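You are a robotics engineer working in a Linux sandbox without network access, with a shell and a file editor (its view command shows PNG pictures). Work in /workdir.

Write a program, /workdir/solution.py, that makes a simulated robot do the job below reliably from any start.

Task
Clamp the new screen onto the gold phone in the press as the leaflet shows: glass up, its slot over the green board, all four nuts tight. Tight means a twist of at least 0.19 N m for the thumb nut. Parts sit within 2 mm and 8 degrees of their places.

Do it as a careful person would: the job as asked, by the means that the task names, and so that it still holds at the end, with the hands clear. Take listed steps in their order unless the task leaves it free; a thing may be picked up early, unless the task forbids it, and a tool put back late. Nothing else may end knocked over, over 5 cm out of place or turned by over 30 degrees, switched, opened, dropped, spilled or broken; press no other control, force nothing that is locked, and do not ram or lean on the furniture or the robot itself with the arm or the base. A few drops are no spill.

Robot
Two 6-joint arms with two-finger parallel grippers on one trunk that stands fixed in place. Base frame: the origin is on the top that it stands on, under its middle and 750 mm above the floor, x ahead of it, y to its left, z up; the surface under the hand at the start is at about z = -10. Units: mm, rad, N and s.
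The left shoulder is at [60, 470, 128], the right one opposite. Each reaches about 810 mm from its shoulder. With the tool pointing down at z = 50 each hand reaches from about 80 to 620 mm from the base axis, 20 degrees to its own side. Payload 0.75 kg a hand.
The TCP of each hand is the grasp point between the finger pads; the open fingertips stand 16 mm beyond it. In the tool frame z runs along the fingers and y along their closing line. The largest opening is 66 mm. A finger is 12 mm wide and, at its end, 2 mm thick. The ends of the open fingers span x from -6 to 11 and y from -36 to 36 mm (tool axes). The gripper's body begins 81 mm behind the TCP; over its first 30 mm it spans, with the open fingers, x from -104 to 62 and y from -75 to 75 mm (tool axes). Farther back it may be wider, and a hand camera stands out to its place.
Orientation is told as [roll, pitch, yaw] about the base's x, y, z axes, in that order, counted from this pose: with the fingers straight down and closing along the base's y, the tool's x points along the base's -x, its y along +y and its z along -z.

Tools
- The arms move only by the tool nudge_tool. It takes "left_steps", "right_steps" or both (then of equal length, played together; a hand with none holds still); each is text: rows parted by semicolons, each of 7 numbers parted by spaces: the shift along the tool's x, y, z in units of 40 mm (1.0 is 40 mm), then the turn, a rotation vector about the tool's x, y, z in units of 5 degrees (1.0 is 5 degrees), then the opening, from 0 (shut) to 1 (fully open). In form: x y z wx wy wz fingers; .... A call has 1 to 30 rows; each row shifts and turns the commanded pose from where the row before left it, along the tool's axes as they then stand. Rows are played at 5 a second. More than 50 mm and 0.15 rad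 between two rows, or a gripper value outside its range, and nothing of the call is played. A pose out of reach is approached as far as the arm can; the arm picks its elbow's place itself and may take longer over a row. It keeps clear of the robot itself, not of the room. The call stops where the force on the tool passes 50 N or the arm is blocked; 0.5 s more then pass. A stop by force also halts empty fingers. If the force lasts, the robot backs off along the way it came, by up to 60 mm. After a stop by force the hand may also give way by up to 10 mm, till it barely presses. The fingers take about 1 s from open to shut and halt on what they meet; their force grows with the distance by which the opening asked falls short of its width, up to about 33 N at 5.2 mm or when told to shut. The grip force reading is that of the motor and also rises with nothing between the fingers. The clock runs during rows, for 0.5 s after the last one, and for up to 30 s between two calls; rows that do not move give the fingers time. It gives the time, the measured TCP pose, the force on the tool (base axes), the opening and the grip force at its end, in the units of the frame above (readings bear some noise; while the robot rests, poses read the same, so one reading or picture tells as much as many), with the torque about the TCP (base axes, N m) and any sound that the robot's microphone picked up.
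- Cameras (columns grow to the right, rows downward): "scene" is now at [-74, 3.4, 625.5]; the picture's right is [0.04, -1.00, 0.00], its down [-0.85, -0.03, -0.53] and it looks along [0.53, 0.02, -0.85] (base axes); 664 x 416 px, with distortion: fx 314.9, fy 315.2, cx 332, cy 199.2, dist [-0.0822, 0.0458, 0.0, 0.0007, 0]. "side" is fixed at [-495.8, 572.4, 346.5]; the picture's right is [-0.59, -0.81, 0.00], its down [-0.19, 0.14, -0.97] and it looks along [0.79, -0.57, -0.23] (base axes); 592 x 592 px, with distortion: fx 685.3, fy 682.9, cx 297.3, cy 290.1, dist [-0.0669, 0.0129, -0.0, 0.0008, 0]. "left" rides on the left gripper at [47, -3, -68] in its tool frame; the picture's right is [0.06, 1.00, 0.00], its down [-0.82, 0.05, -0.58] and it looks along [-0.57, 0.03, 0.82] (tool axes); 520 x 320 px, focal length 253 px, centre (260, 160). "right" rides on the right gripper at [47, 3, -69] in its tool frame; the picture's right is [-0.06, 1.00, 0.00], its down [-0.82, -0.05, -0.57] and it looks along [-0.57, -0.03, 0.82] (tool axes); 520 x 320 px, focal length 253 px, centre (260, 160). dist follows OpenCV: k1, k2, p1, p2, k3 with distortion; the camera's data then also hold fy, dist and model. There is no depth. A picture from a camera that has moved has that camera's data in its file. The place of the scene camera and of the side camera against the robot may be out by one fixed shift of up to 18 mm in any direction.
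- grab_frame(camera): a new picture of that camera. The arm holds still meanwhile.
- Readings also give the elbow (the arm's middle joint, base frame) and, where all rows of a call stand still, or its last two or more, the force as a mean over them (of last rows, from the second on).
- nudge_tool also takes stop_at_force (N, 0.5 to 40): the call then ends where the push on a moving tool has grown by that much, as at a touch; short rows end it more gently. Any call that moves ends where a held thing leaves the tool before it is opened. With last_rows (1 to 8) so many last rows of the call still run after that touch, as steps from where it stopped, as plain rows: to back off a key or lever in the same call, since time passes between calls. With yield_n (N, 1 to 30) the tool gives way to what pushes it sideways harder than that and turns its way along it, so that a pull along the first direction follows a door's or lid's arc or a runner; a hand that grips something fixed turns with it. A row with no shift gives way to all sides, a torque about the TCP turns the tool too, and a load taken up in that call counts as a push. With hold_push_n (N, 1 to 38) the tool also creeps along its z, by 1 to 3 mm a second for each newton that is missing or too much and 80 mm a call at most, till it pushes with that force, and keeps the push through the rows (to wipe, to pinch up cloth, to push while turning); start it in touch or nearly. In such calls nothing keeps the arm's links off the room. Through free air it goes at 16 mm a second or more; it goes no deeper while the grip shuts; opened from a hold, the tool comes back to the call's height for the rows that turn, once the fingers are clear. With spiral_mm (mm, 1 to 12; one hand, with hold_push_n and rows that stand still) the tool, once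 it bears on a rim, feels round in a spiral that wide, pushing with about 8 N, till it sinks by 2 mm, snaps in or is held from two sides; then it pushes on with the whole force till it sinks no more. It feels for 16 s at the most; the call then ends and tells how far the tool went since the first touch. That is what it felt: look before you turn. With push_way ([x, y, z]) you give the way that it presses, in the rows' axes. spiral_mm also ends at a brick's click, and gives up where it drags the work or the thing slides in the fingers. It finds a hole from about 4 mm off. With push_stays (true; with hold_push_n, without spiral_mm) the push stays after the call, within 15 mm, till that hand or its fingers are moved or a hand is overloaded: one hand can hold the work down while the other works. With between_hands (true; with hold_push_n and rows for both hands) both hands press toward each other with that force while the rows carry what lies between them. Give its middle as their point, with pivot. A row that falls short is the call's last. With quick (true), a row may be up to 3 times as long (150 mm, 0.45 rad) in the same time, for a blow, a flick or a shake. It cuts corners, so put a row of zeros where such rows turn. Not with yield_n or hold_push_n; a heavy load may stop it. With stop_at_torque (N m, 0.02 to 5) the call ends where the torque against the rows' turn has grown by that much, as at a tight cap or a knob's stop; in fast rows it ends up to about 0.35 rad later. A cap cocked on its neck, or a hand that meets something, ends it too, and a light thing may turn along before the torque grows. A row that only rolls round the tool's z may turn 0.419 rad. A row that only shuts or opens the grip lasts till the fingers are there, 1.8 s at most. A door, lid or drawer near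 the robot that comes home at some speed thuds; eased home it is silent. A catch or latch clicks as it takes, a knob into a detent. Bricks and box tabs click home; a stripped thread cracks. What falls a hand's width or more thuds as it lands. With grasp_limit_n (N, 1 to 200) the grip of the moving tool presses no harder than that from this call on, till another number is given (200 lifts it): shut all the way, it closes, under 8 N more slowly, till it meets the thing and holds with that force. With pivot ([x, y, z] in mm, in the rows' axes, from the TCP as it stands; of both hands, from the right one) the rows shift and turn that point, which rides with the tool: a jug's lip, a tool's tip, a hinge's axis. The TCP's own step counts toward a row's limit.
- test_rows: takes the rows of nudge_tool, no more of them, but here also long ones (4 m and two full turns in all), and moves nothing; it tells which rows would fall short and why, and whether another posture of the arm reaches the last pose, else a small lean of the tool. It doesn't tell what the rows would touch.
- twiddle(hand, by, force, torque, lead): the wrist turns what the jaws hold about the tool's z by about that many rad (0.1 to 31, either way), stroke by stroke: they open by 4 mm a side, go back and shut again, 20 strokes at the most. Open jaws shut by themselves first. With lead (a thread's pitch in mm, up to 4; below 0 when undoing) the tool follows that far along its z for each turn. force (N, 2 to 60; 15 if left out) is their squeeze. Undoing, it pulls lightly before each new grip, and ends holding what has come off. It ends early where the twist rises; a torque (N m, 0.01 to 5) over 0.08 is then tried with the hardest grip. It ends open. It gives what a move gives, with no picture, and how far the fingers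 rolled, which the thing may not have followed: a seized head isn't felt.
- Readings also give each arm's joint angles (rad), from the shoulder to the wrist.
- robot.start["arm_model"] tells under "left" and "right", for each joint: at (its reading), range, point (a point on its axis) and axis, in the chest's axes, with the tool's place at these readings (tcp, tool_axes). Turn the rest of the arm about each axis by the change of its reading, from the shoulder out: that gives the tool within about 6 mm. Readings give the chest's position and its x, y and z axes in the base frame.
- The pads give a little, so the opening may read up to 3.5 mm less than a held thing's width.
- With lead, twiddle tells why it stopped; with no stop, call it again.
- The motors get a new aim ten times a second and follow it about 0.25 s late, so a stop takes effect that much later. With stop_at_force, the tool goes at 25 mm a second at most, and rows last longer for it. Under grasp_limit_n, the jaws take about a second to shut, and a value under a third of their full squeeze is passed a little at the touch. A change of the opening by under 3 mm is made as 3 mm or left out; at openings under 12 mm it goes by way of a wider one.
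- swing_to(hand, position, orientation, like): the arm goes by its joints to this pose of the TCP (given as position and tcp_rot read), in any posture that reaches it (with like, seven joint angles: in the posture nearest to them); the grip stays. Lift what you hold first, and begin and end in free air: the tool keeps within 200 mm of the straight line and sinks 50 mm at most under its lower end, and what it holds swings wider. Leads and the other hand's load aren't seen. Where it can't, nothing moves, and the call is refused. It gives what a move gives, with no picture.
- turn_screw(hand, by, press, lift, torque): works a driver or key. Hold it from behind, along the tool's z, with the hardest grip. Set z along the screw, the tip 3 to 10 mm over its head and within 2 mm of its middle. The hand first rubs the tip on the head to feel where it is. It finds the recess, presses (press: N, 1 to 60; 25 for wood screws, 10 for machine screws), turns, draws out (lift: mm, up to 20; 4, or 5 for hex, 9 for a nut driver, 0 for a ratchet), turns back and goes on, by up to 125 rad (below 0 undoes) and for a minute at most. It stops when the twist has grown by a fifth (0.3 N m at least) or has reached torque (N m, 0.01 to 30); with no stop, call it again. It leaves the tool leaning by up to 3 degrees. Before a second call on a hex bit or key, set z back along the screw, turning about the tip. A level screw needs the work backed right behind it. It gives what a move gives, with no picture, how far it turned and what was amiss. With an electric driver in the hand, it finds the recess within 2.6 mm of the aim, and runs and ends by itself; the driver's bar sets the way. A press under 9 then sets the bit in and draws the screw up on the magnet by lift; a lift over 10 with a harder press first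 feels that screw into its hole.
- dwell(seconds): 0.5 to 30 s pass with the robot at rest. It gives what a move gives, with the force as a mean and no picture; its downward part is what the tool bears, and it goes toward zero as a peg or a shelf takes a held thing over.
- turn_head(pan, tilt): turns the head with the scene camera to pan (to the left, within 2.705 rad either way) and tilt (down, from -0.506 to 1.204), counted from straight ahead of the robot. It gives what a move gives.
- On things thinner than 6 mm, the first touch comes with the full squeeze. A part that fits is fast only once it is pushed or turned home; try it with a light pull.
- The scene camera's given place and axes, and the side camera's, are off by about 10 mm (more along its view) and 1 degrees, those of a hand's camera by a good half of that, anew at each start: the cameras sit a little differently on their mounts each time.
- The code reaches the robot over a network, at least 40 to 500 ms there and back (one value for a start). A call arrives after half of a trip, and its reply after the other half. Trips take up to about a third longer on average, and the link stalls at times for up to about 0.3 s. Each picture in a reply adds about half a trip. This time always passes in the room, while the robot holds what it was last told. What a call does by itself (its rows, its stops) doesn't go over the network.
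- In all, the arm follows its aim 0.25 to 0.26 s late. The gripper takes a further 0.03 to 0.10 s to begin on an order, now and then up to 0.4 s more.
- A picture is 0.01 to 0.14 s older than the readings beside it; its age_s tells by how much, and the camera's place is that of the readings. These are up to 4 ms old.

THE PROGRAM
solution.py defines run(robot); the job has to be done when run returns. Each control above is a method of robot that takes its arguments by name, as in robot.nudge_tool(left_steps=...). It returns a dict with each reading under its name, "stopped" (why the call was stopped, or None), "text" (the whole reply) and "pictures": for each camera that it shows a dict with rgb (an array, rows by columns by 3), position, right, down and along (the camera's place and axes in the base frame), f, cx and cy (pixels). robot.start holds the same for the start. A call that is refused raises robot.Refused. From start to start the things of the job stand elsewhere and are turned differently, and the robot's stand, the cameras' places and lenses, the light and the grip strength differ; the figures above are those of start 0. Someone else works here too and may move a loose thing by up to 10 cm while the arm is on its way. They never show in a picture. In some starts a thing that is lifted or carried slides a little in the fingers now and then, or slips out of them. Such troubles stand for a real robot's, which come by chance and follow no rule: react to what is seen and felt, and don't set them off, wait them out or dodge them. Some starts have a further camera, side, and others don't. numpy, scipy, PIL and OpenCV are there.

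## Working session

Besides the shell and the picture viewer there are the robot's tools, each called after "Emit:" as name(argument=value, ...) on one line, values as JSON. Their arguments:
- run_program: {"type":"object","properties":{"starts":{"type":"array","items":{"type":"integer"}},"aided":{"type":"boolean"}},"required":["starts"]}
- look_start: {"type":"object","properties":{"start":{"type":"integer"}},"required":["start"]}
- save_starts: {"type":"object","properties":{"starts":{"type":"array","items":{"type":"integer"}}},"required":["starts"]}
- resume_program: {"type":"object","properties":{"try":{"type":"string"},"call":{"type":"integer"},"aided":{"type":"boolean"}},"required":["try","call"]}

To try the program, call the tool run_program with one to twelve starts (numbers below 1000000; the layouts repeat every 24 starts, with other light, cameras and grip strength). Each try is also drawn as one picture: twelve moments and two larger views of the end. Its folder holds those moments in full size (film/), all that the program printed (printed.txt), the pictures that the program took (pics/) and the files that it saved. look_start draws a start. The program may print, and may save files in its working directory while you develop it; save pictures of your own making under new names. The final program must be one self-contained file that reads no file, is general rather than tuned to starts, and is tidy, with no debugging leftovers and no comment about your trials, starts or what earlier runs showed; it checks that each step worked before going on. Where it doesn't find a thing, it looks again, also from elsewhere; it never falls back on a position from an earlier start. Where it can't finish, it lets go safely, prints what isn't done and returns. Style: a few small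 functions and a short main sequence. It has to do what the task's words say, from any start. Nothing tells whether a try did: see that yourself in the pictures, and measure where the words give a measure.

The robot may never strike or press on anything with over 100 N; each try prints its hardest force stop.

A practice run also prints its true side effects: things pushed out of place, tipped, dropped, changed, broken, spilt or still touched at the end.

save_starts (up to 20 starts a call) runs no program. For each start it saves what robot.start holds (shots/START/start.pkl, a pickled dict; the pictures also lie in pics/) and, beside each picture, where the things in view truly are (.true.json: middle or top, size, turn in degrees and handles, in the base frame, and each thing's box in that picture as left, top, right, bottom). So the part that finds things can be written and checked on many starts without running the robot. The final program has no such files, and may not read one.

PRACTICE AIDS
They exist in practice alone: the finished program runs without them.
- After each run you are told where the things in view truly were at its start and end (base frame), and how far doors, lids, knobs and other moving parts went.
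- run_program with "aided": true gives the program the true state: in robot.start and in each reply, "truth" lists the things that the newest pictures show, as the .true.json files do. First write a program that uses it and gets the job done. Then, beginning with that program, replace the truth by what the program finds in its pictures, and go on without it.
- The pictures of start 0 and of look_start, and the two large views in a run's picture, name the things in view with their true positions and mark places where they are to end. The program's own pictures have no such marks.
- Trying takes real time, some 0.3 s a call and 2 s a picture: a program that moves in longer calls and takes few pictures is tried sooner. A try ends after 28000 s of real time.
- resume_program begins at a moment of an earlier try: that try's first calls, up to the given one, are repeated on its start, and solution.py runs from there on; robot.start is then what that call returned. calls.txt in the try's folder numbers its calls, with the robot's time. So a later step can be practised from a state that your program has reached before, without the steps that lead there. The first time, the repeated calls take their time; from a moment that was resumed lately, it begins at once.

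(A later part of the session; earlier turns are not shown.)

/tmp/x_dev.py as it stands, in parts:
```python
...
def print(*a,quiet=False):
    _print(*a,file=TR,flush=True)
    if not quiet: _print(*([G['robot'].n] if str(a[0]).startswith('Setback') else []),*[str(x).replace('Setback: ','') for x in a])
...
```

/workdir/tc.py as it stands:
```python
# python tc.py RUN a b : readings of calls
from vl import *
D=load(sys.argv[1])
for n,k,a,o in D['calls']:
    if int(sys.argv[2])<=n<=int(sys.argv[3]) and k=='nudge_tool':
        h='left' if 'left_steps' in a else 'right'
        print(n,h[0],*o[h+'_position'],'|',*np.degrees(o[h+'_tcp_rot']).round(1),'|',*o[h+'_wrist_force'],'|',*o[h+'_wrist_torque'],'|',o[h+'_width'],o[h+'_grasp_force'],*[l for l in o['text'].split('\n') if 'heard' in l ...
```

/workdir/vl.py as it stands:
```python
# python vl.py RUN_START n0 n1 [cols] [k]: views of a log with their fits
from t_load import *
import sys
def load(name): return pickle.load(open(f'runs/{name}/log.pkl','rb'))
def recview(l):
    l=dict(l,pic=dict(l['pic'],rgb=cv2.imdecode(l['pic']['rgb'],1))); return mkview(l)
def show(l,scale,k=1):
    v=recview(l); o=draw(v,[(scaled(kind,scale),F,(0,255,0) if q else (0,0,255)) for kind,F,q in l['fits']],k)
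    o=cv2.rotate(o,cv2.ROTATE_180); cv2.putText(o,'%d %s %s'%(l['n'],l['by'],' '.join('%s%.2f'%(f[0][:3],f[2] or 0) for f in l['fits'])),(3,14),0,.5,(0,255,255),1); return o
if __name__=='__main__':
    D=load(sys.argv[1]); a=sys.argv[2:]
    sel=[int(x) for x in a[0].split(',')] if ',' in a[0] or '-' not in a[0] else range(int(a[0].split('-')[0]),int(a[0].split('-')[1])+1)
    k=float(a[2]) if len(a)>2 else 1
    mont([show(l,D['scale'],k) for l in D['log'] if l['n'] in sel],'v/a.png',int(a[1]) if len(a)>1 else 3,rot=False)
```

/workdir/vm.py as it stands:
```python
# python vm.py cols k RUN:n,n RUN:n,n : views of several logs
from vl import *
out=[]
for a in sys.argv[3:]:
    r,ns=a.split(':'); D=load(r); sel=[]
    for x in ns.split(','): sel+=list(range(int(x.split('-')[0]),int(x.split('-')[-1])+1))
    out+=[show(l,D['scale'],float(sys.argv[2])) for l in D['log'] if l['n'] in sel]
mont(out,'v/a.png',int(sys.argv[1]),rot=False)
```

```bash
cd /workdir && ./tt 051_start50 280 297 | grep -v "refit peg"; python tc.py 051_start50 286 294; python tc.py 051_start55 346 351; ./tt 051_start63 352 365 | grep -v "refit peg"; grep -n -E "STOCK|thud" runs/0{38,42,49}_*/trace.txt | cut -c1-90 | awk '{printf "%s; ", $0}' | sed 's/runs\///g; s/\/trace.txt:[0-9]*://g; s/  */ /g; s/_start/_/g'
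```

```text
 281 move z113.1 [-1.2 1.1 0.8 -0.2 -1.3 0.2] F [ 1.9 -11.1 0.4]
 282 load 0.78 0.78 0.76 [ -2.2 0.2 -11.1] pitch 8.7
 282 refit press 0.85 [-0.2 -0. -0.2 0.1 -0. 0.1] z0.3
 283 move z77.0 [ 0.4 -0.4 -1.1 0. -0.2 -0.5] F [-0.4 -2.3 4.8]
 284 move z28.6 [-0.9 0.7 0.1 -0. 0.3 0. ] F [-1.1 -0.4 4.3]
 285 load 0.76 0.82 0.83 [ -1.7 0.2 -11.2] pitch 8.1
 285 refit press 0.98 [ 0.3 0.1 0.2 0.2 -0. -0. ] z0.4
 287 trim [1.5 0.8] moved [1.3 0.8]
 288 lower z21.0 [ 0.2 -1.8 1.3 -0.2 -0.1 0.1] F [-0.7 -2.6 3.7]
 289 lower z13.1 [-0.3 -0.8 4.5 0. 0.1 0.1] F [-0.9 -0.1 12.7]
 290 load 0.71 0.71 0.69 [ -1.9 0.2 -11.2] pitch 7.9
 291 grip 10.4 5.8
 292 grip 22.2 0.1
 293 move z86.0 [ 0.6 0.4 -0.6 0.2 -0.2 0.2] F [-0.9 1.9 -5.3]
 294 grip 66.0 0.0
 295 refit press 0.00 [ 0. 0. 0. 0. -0. 0.] z0.4
 296 move z130.0 [ 1.1 -0. -0.3 -0.2 -0.2 -0.2] F [-0.1 7.5 -2.5]
 297 refit press 0.57 [ 1.4 -1.8 1. 0.3 0.2 -0.7] z1.4
286 l 111.1 21.8 43.2 | 0.4 -10.3 -113.7 | -0.8 -0.4 1.5 | -0.11 0.03 0.04 | 9.6 32.7 3rows
288 l 111.6 20.2 36.8 | 0.5 -10.5 -113.6 | -0.7 -2.6 3.7 | 0.12 0.03 0.05 | 9.6 33.3 5rows
289 l 111.4 19.4 32.1 | 0.4 -10.5 -113.5 | -0.9 -0.1 12.7 | 0.27 -0.08 0.08 | 9.6 33.1 5rows
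291 l 111.4 19.2 32.2 | 0.5 -10.6 -113.5 | -0.9 -1.0 9.0 | 0.31 0.1 0.04 | 10.4 5.8 2rows 3
292 l 111.4 17.9 32.3 | 1.0 -10.8 -113.9 | 0.0 -1.0 7.0 | 0.15 0.01 0.02 | 22.2 0.1 2rows
293 l 111.4 18.2 100.1 | 1.0 -10.6 -113.9 | -0.9 1.9 -5.3 | -0.09 0.03 -0.08 | 22.4 0.2 7rows
294 l 112.0 18.3 100.9 | 1.1 -10.4 -113.8 | -1.7 2.6 -5.0 | -0.04 0.04 -0.07 | 66.0 0.0 2rows
346 r 277.2 -89.2 56.4 | -0.3 -6.8 86.8 | 0.2 0.1 2.4 | -0.12 0.01 0.02 | 60.5 18.8 5rows
347 r 276.9 -89.5 45.1 | 0.0 -7.0 86.6 | -0.2 0.1 1.4 | -0.02 0.04 -0.08 | 60.8 20.2 5rows
348 r 277.8 -87.7 35.8 | -0.2 -7.2 86.6 | 0.4 -0.2 5.6 | 0.05 -0.01 -0.08 | 60.8 20.7 heard: thud 5rows
349 r 277.2 -87.9 33.3 | -0.3 -7.2 86.8 | -2.4 -3.9 3.0 | 0.28 -0.15 -0.13 | 60.8 20.6 5rows
350 r 277.3 -88.5 31.6 | -0.4 -7.1 86.8 | 1.4 2.2 2.3 | -0.01 0.1 -0.09 | 61.2 4.9 2rows 3
351 r 276.4 -88.6 31.5 | -0.2 -7.0 86.8 | -0.6 -1.4 3.7 | -0.16 0.19 -0.08 | 65.9 0.0 2rows
 352 move z77.0 [-0.2 1.4 2.7 0.1 -0. 0. ] F [-0.9 1.9 3. ]
 353 move z47.7 [ 0.5 1.1 -1.1 -0.1 0.1 0. ] F [-1.1 0.8 2.3]
 354 load 0.74 0.75 0.76 [-2.3 0.1 -0.2] pitch -0.3
 354 refit press 0.84 [ 0.3 0.1 0.9 -0. 0.1 -0. ] z0.4
 356 trim [-0.3 -1.5] moved [-0.5 -1.6]
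 357 lower z40.9 [ 0.2 0.1 2. 0.2 0. -0. ] F [-0.2 1.6 2.9]
 358 lower z29.1 [ 0.5 0.6 1.2 0.3 0. -0. ] F [1.3 0.5 3. ]
 359 lower z17.3 [ 0.4 1.5 2.3 0.5 -0. -0. ] F [-0.5 -0.5 6.3]
 360 grip 62.9 4.0
 361 grip 66.1 0.2
 362 move z86.0 [ 0. 0.3 -0.2 -0. -0.1 0. ] F [ 0.8 0.9 -5.8]
 363 grip 66.1 0.0
 364 refit press 0.91 [-0.1 0.1 -0. 0.1 -0. 0. ] z0.4
 364 refit phone 0.92 [-4.7 -0.2 1.1 0. -0.1 1.8] z18.7
 365 move z142.6 [ 0.9 -4.4 1.5 0. -0. -0. ] F [ 2.7 6.6 -1.1]
042_29 STOCK 1554 20 -> 19; 042_32 !! note 512 heard: thud; 042_33 STOCK 1338 20 -> 19; 042_36 STOCK 305 5 -> 0; 049_86 !! note 898 heard: thud; 
```

```bash
cd /workdir && rm -f v/a.png; python vm.py 3 1 051_start63:354,364 051_start55:343,354 051_start50:285,290,295 051_start49:333 051_start96:401
```

```text
(no output)
```

View /workdir/v/a.png

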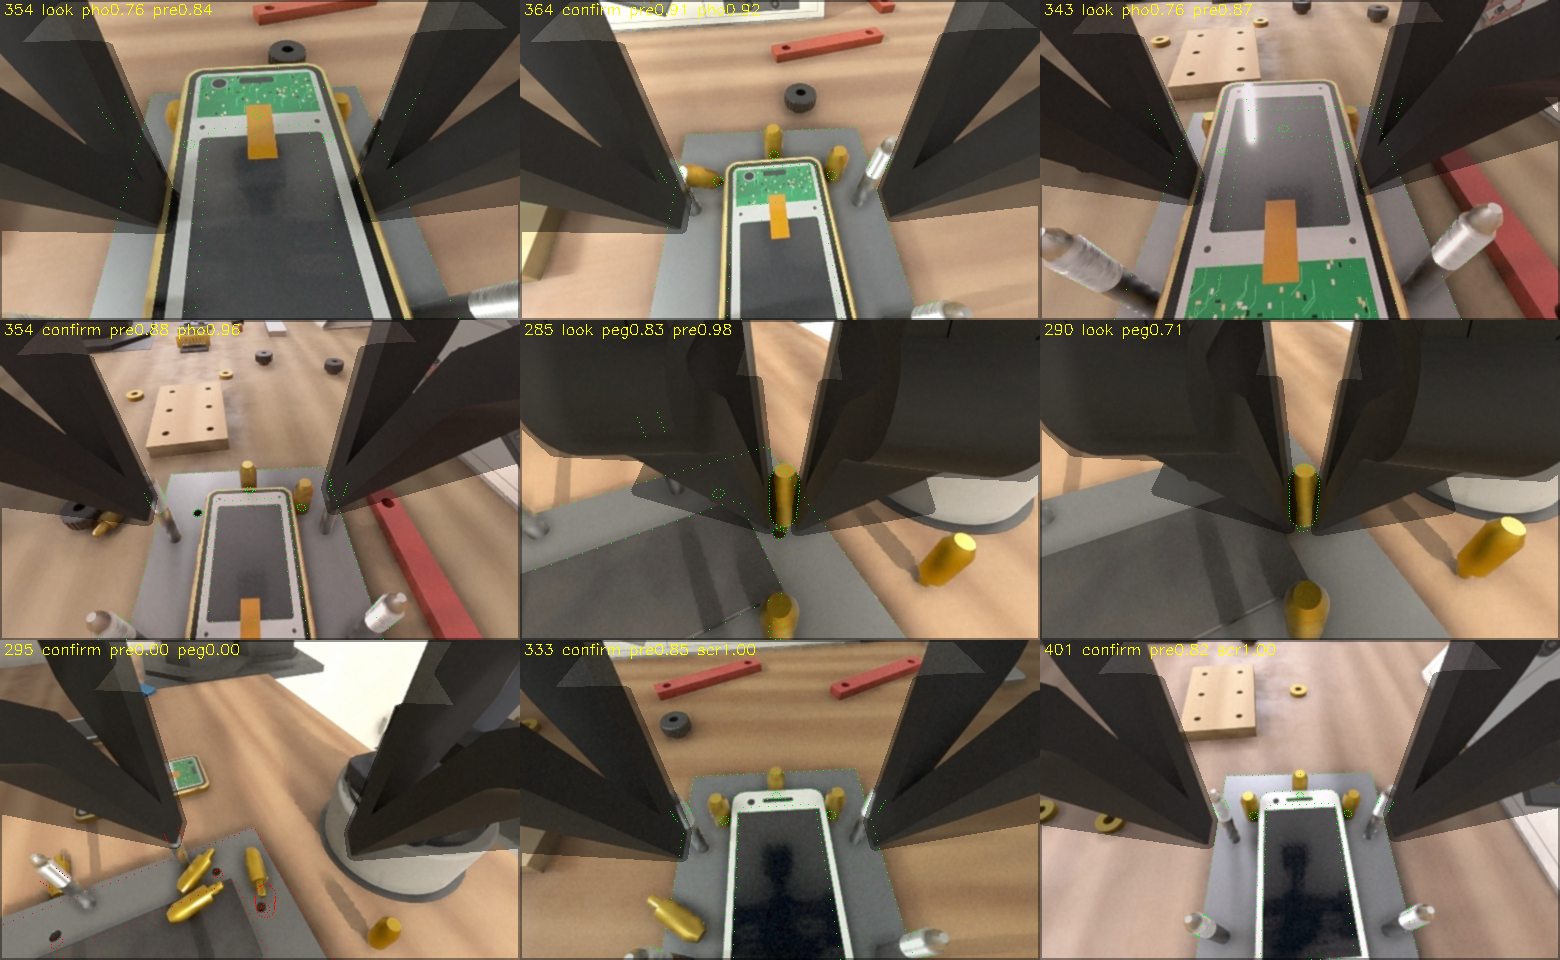

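```bash
cd /workdir && python - <<'E'
import json,glob
f=sorted(glob.glob('shots/0/pics/*scene*.true.json'))[0]; J=json.load(open(f)); J=J if isinstance(J,list) else J.get('things',J)
for t in J:
    if any(k in t['name'] for k in('press base','gold phone')) or t['name']=='brass peg' and t['centre'][0] in(337.0,336.9,337.1) or t.get('tilt',0)>45: print(str(t)[:420])
print([t['name'] for t in J])
E
ls x_*.py; cat x_rel.py | head -60
```

```text
{'name': 'press base', 'centre': [305.0, 21.0, 25.0], 'size': [173.0, 119.0, 69.0], 'yaw': -90.0, 'tilt': 0, 'foot_top_z': [-10.0, 59.0], 'box': [288, 169, 366, 228]}
{'name': 'brass peg', 'centre': [331.0, 270.0, -4.0], 'size': [12.0, 12.0, 35.0], 'yaw': -50.0, 'tilt': 90, 'foot_top_z': [-12.0, 4.0], 'box': [220, 184, 228, 196]}
{'name': 'gold phone', 'centre': [178.0, -165.0, -6.0], 'size': [119.0, 57.0, 8.0], 'yaw': 21.0, 'tilt': 0, 'foot_top_z': [-10.0, -2.0], 'box': [390, 230, 439, 289]}
['press base', 'brass peg', 'brass peg', 'brass peg', 'brass peg', 'brass peg', 'brass peg', 'gold phone', 'new screen', 'blue rubber pad', 'pressure plate', 'red clamp bar', 'red clamp bar', 'yellow washer', 'yellow washer', 'yellow washer']
x_aim.py
x_cal.py
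x_dev.py
x_ej.py
x_hold.py
x_jos.py
x_off.py
x_rel.py
x_step.py
x_tight.py
x_tr.py
x_tw.py
def pegs_true(robot,b):
    robot.grab_frame(camera='scene'); T=G['truth']; P=[t for t in T if 'press base' in t['name']][0]
    F=level(P['centre'],np.radians(P['yaw'])); n=0
    for t in T:
        if 'peg' in t['name'] and t['tilt']<15:
            p=apply(inv(F),t['centre'])[:2]; n+=min(norm(p-np.array(h)*b.scale) for h in HOLES)<4
    return n,sum('peg' in t['name'] for t in T)
def run(robot):
    G['robot']=robot=Proxy(robot); G['bench']=b=Bench(robot); rng=np.random.default_rng(int(abs(robot.start['right_position'][0])*10)); R=[]
    SWEEP['left']=SWEEP['left'][4:]; SWEEP['right']=[SWEEP['right'][i] for i in (0,3,4,7,8,9)]
    b.survey(); t0=time.time()
    try:
      while time.time()-t0<1200:
        b.seen=[t for t in b.seen if t.kind!='toppled peg' and t.quality>.8]
        if not b.loose('peg'): break
        try: install(b)
        except Trouble as e: print('inst',e); let_go(b); continue
        arm=b.active; seat=b.fitted[-1][1]; rel=inv(b.press.frame)@G['relhand']@G['relgrip']; grip=G['relgrip']
        n0=pegs_true(robot,b); thing=Thing('peg',b.scale,b.press.frame@seat)
        target=lambda:b.press.frame@seat@inv(grip)
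        arm.opening=opening_for(thing); arm.move(raised(target(),25)); aim(arm,target(),(0,0,0),1.5)
        while time.time()-t0<1200:
            tr=int(rng.integers(5))
            arm.push(raised(target(),-1)); aim(arm,target(),(0,0,0),1.2)
            arm.grip(0,grasp_limit_n=6 if tr==2 else 200); g=inv(arm.hand)@b.press.frame@seat; g[1,3]=0; g[:3,:3]=grip[:3,:3]
            T=lambda:b.press.frame@seat@inv(g)
            arm.move(raised(arm.hand,14)); v=arm.look(); b.see_press(v.without([apply(arm.hand@g,thing.body)]))
            off=np.r_[rng.normal(0,.5,2),0]; aim(arm,pose(off)@T(),g[:3,3],1.)
            depth=9*b.scale; ok=lower(arm,T()[2,3]+depth-1.2)
            if ok: ok=lower(arm,T()[2,3]+(5 if tr==3 else 2))
            if ok and tr==4: lower(arm,T()[2,3]-1.5)
            e=(inv(b.press.frame@level(seat[:3,3]))@arm.hand@g)[:3,3]; F=arm.support
            k=0
            while not ok and k<5:
                k+=1; arm.move(raised(T(),14)); aim(arm,T(),g[:3,3],.7); ok=lower(arm,T()[2,3]+depth-1.2) and lower(arm,T()[2,3]+(5 if tr==3 else 2))
                e=(inv(b.press.frame@level(seat[:3,3]))@arm.hand@g)[:3,3]
            arm.ease()
            if tr==1: arm.grip(0,grasp_limit_n=3)
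            arm.grip(opening_for(thing)); n1=pegs_true(robot,b)
            R.append((tr,k,*e,F,n0[0]-n1[0],n0[1]-n1[1],robot.n)); print(R[-1],quiet=True)
            if n1[0]<n0[0] and n1[1]==n0[1] or not b.seated(arm.look(),'peg',seat): 
                if not b.seated(arm.look(),'peg',seat): R[-1]=R[-1][:6]+(9,)+R[-1][7:]; break
            n0=n1
        arm.move(raised(arm.hand,70))
    except Exception: print(traceback.format_exc()[-500:])
    R=np.array(R); np.save('R.npy',R)
    print([(tr,int((R[:,0]==tr).sum()),int(((R[:,0]==tr)&(R[:,6]>0)).sum())) for tr in range(5)])
    pickle.dump(dict(log=LOG,calls=CALLS,scale=b.scale),open('log.pkl','wb'))
wrap(globals(),'release',None,lambda b:G.update(relhand=b.load.arm.hand,relgrip=b.load.grip))
```

```bash
cd /workdir && ls && wc -l src/*.py && cat x_dev.py
```

```text
aims.pkl
dev
ed.py
lint.py
mk
mont.py
old
p1.py
p10.py
p11.py
p12.py
p13.py
p2.py
p3.py
p4.py
p5.py
p6.py
p7.py
p8.py
p9.py
pics
plot.py
rooms.pkl
runs
shots
slabs.pkl
solution.py
src
src_051
src_ctx10
src_ctx4
src_ctx6
src_ctx7
src_ctx8
src_ctx9
start0
t17.pkl
t17.py
t18.py
t19.py
t20.pkl
t20.py
t21.py
t22.py
t23.py
t24.py
t25.py
t26.py
t27.py
t28.py
t29.py
t30.py
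t31.py
t32.py
t33.py
t34.py
t35.py
t36.py
t37.py
t38.py
t39.py
t40.py
t41.py
t42.py
t43.py
t44.py
t45.py
t46.py
t47.py
t48.py
t49.py
t50.py
t51.py
t52.py
t53.py
t54.py
t55.py
t56.py
t57.py
t58.py
t59.py
t60.py
t61.py
t62.py
t63.py
t64.py
t65.py
t66.py
t67.py
t68.py
t69.py
t70.py
t71.py
t72.py
t73.py
t74.py
t75.py
t76.py
t77.py
t_load.py
tc.py
tr.py
trace.txt
tt
tx.py
v
vc.py
vl.py
vm.py
vp.py
vz.py
x_aim.py
x_cal.py
x_dev.py
x_ej.py
x_hold.py
x_jos.py
x_off.py
x_rel.py
x_step.py
x_tight.py
x_tr.py
x_tw.py
zoom.py
  598 src/a_core.py
   66 src/b_find.py
   98 src/c_calib.py
  359 src/d_world.py
  110 src/e_plan.py
  257 src/f_act.py
  183 src/g_nuts.py
   82 src/h_job.py
 1753 total


import pickle, time, os, sys, traceback
np.set_printoptions(suppress=True,precision=1,linewidth=170)
CFG=dict(stop=99,resume=None,verbose=1,surveyonly=0)
#CFG
TR=open('trace.txt','w'); _print=print; CALLS=[]
def print(*a,quiet=False):
    _print(*a,file=TR,flush=True)
    if not quiet: _print(*([G['robot'].n] if str(a[0]).startswith('Setback') else []),*[str(x).replace('Setback: ','') for x in a])
LOG=[]; T0=time.time(); G={}
class Proxy:
    def __init__(s,r,start=None): s.r=r; s.n=0; s.start=start or r.start; s.Refused=r.Refused
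    def __getattr__(s,k):
        def f(**a):
            s.n+=1; o=getattr(s.r,k)(**a); G.update(clock=o['clock'],reply=o) if o.get('clock') else 0; CALLS.append((s.n,k,a,{x:y for x,y in o.items() if x not in('pictures','truth')}))
            if o.get('stopped'): print('   !! stopped',s.n,o['stopped'][10:90])
            for l in o['text'].split('\n'):
                if l.startswith('heard') or 'out of reach' in l and k!='test_rows': print('   !! note',s.n,l[-75:],quiet='heard' not in l and 'body' not in l)
            if o.get('truth'): G['truth']=o['truth']
            return o
        return f
def err(a,b): return np.r_[(a-b)[:3,3],twist(a@inv(b))[3:]*57.3]
def wrap(owner,name,after=None,before=None):
    old=owner[name] if isinstance(owner,dict) else getattr(owner,name)
    def new(*a,**k):
        if before: before(*a,**k)
        o=old(*a,**k)
        if after: after(o,*a,**k)
        return o
    owner.__setitem__(name,new) if isinstance(owner,dict) else setattr(owner,name,new)
def V(*a):
    print('     ',G['robot'].n,*a,quiet=True)
def _look(v,arm,*a):
    G['views']=G.get('views',0)+1
    v.rec=dict(n=G['robot'].n,arm=arm.name,pic=dict(G['pic'],rgb=cv2.imencode('.jpg',np.uint8(G['pic']['rgb']),[1,97])[1]),hand=arm.hand,mount=arm.mount,width=arm.width,by=sys._getframe(2).f_code.co_name,fits=[]); LOG.append(v.rec)
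wrap(Arm,'snap',lambda o,arm:G.update(pic=o)); wrap(Arm,'look',_look)
def _push(o,arm,*t,**k):
    G.setdefault('moves',[]).append(dict(n=G['robot'].n,arm=arm.name,j0=G['j0'],l0=G['l0'],goal=arm.posture(t[-1]),j=arm.joints,lead=o,err=err(arm.hand,t[-1]),by=sys._getframe(2).f_code.co_name))
    V(sys._getframe(2).f_code.co_name,'z%.1f'%(t[-1][2,3]-G['bench'].table) if 'bench' in G else '',err(arm.hand,t[-1]),'F',np.array(G['reply'][arm.name+'_wrist_force']))
wrap(Arm,'push',_push,lambda arm,*t,**k:G.update(j0=arm.joints,l0=arm.lead))
wrap(Arm,'trim',lambda o,arm,p,s:V('trim',s,'moved',(apply(arm.hand,p)-G['m0'])[:2]),lambda arm,p,s:G.update(m0=apply(arm.hand,p)))
wrap(Arm,'grip',lambda o,arm,*a,**k:V('grip',arm.width,G['reply'][arm.name+'_grasp_force']))
def _refit(o,t,view,*a):
    by=sys._getframe(2).f_code.co_name
    if sys._getframe(3).f_code.co_name not in('merit','update') and t.kind!='leaflet':
        if t.kind!='press': G['last']=t
        V('refit',t.kind,'%.2f'%o,err(t.frame,G['f0']),'z%.1f'%(t.frame[2,3]-G['bench'].table)); view.rec['fits'].append((t.kind,t.frame,o))
wrap(Thing,'refit',_refit,lambda t,*a:G.update(f0=t.frame))
def _lfit(o,l,view,*a): G.setdefault('lf',[]).append(o[1])
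def _llook(o,l):
    G['lf']=G.get('lf') or [9]
    V('load',' '.join('%.2f'%x for x in G['lf']),l.grip[:3,3],'pitch %.1f'%np.degrees(np.arctan2(l.grip[0,2],l.grip[2,2]))); o.rec['fits'].append((l.thing.part,l.frame,max(G['lf'])))
    if l.__dict__.setdefault('g0',l.grip) is not l.grip and norm((l.g0-l.grip)[:3,3])>2 or max(G['lf'])<=.6: print('   slid?',G['robot'].n,l.part,(l.grip-l.g0)[:3,3],'%.2f'%max(G['lf']),quiet=True)
    l.g0=l.grip; G['lf']=[]
wrap(Load,'fit',_lfit); wrap(Load,'look',_llook)
wrap(globals(),'next_move',lambda m,b,t,g:print('  ',G['robot'].n,m.thing.kind,m.thing.frame[:2,3].round(),'q%.2f'%m.thing.quality,m.arm.name,m.style,'cost %.1f'%m.cost,'' if m.goals is g else 'RELAY %s'%m.goals[0][:2,3],quiet=m.goals is g))
def _tr(s,*a):
    f=sys._getframe(1).f_code.co_name
    if f not in('solve','sight_press'): print('   TROUBLE',G['robot'].n,f,quiet=True)
Trouble.__init__=_tr
def dump(b):
    return dict(n=b.robot.n,start={k:v for k,v in b.robot.start.items() if k!='pictures'},arms=[{k:v for k,v in vars(a).items() if k not in('robot','reply')} for a in b.arms],active=b.active and b.arms.index(b.active),holder=b.holder and b.arms.index(b.holder),
        press=b.press.frame,seen=[(t.kind,t.frame,t.quality) for t in b.seen],rest={k:v for k,v in vars(b).items() if k not in('robot','arms','active','press','seen','load','holder','leaflet','doubted','cradle','fitted','tight')}|dict(fitted=[(k,s.copy()) for k,s in b.fitted]),leaflet=b.leaflet.frame,cradle=[c.frame for c in b.cradle])
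def restore(S,robot):
    b=Bench.__new__(Bench); b.tight=[]; b.setbacks=b.play=0; b.doubted=[]; b.load=b.holder=None; vars(b).update(S['rest']); b.fitted=list(b.fitted); b.robot=robot; b.arms=[]
    for d in S['arms']:
        a=Arm.__new__(Arm); vars(a).update(d); a.robot=robot; b.arms.append(a)
    b.active=None if S['active'] is None else b.arms[S['active']]; b.press=Thing('press',b.scale,S['press']); b.press.shape=b.assembly; b.cradle=[Thing('cradle',b.scale,F) for F in S.get('cradle',[])]; b.seen=[]; b.leaflet=Thing('leaflet',b.scale,S['leaflet'])
    if S.get('holder') is not None: b.holder=b.arms[S['holder']]
    for k,F,q in S['seen']:
        t=Thing(k,b.scale,F); t.quality=q; t.surveyed=True; b.seen.append(t)
    return b
STATES=[]
class Halt(Exception): pass
def _inst(b):
    G['bench']=b; part=next(filter(b.missing,SEATS),'nuts')
    STATES.append(dump(b))
    if len(b.fitted)>=CFG['stop']: raise Halt
    print('step',len(b.fitted),part,'call',b.robot.n,'t %.0f'%(time.time()-T0),quiet=True)
wrap(globals(),'install',None,_inst); wrap(globals(),'turn_next_nut',None,_inst)
def _conf(o,b,part,seat):
    e=inv(b.press.frame@level(seat[:3,3]))@G['last'].frame; G.setdefault('conf',[]).extend(['%s%.1f'%(part[:2],norm(e[:2,3]))]*int(norm(e[:2,3])>1.2)); V('CONFIRM',part,e[:3,3])
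wrap(globals(),'confirm',_conf); wrap(Bench,'miss',lambda o,b,v,part,*a:sys._getframe(2).f_code.co_name=='centre' and V('MISS',part,o))
wrap(Arm,'turn',lambda o,arm,*a,**k:V('turn','%.2f'%a[0],'roll %.2f'%arm.joints[5],'T',arm.torque,'w',arm.width,'z%.1f'%(arm.hand[2,3]-G['bench'].table),arm.hand[:2,3]))
wrap(Arm,'swivel',lambda o,arm,p,a:V('swivel','%.2f'%a,'roll %.2f'%arm.joints[5],'T',arm.torque,'w',arm.width,'z%.1f'%(arm.hand[2,3]-G['bench'].table),apply(arm.hand,p)[:2]))
wrap(Spanner,'tighten',lambda o,s,*a:(V('TIGHT',o,s.seat[:2,3],'%.1f'%-s.angle_to(SNUG_HEIGHT),'yaw %.1f'%np.degrees(bearing(G['bench'].press.frame[:,0]))),o and G.setdefault('conf',[]).append('T%.0f:%.0f'%(-s.angle_to(SNUG_HEIGHT),100*s.arm.torque-10))))
wrap(globals(),'hold_down',lambda o,b,arm,n:V('HOLD',arm.name,arm.hand[:3,3],arm.hand[:3,2],arm.support,'t %.0f'%(time.time()-T0),G.get('clock')))
wrap(Bench,'survey',lambda o,b:print('survey',b.robot.n,'s %.3f'%b.scale,b.press.frame[:3,3],b.corner[:2,3].round(),'%.1f'%np.degrees(bearing(b.corner[:,0])),' '.join('%s%.2f'%(t.kind[:3],t.quality) for t in b.loose() if t.quality<.8),len(b.loose()),quiet=True),lambda b:G.update(bench=b))
wrap(Bench,'take_stock',lambda o,b,p:len(b.fitted)!=G['nf'] and print('  STOCK',b.robot.n,G['nf'],'->',len(b.fitted)),lambda b,p:G.update(nf=len(b.fitted)))
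_run=run
def run(robot):
    G['robot']=robot=Proxy(robot)
    try:
        if CFG['resume']:
            S=[s for s in pickle.load(open(CFG['resume'][0],'rb'))['states'] if s['n']==CFG['resume'][1]][0]
            robot.n=S['n']; robot.start=S['start']; G['bench']=b=restore(S,robot)
            exec(CFG.get('fix',''))
            globals()['Bench']=lambda r:b
        _run(robot)
    except Halt: pass
    except Exception: print(traceback.format_exc()[-330:]); print(traceback.format_exc(),quiet=True)
    print('end: fitted',len(G['bench'].fitted) if 'bench' in G else None,'call',robot.n,'t %.0f cpu %.0f'%(time.time()-T0,time.process_time()),' '.join(G.get('conf',[])))
    pickle.dump(dict(log=LOG,calls=CALLS,states=STATES,moves=G.get('moves'),scale=G['bench'].scale if 'bench' in G else 1),open('log.pkl','wb'))
```

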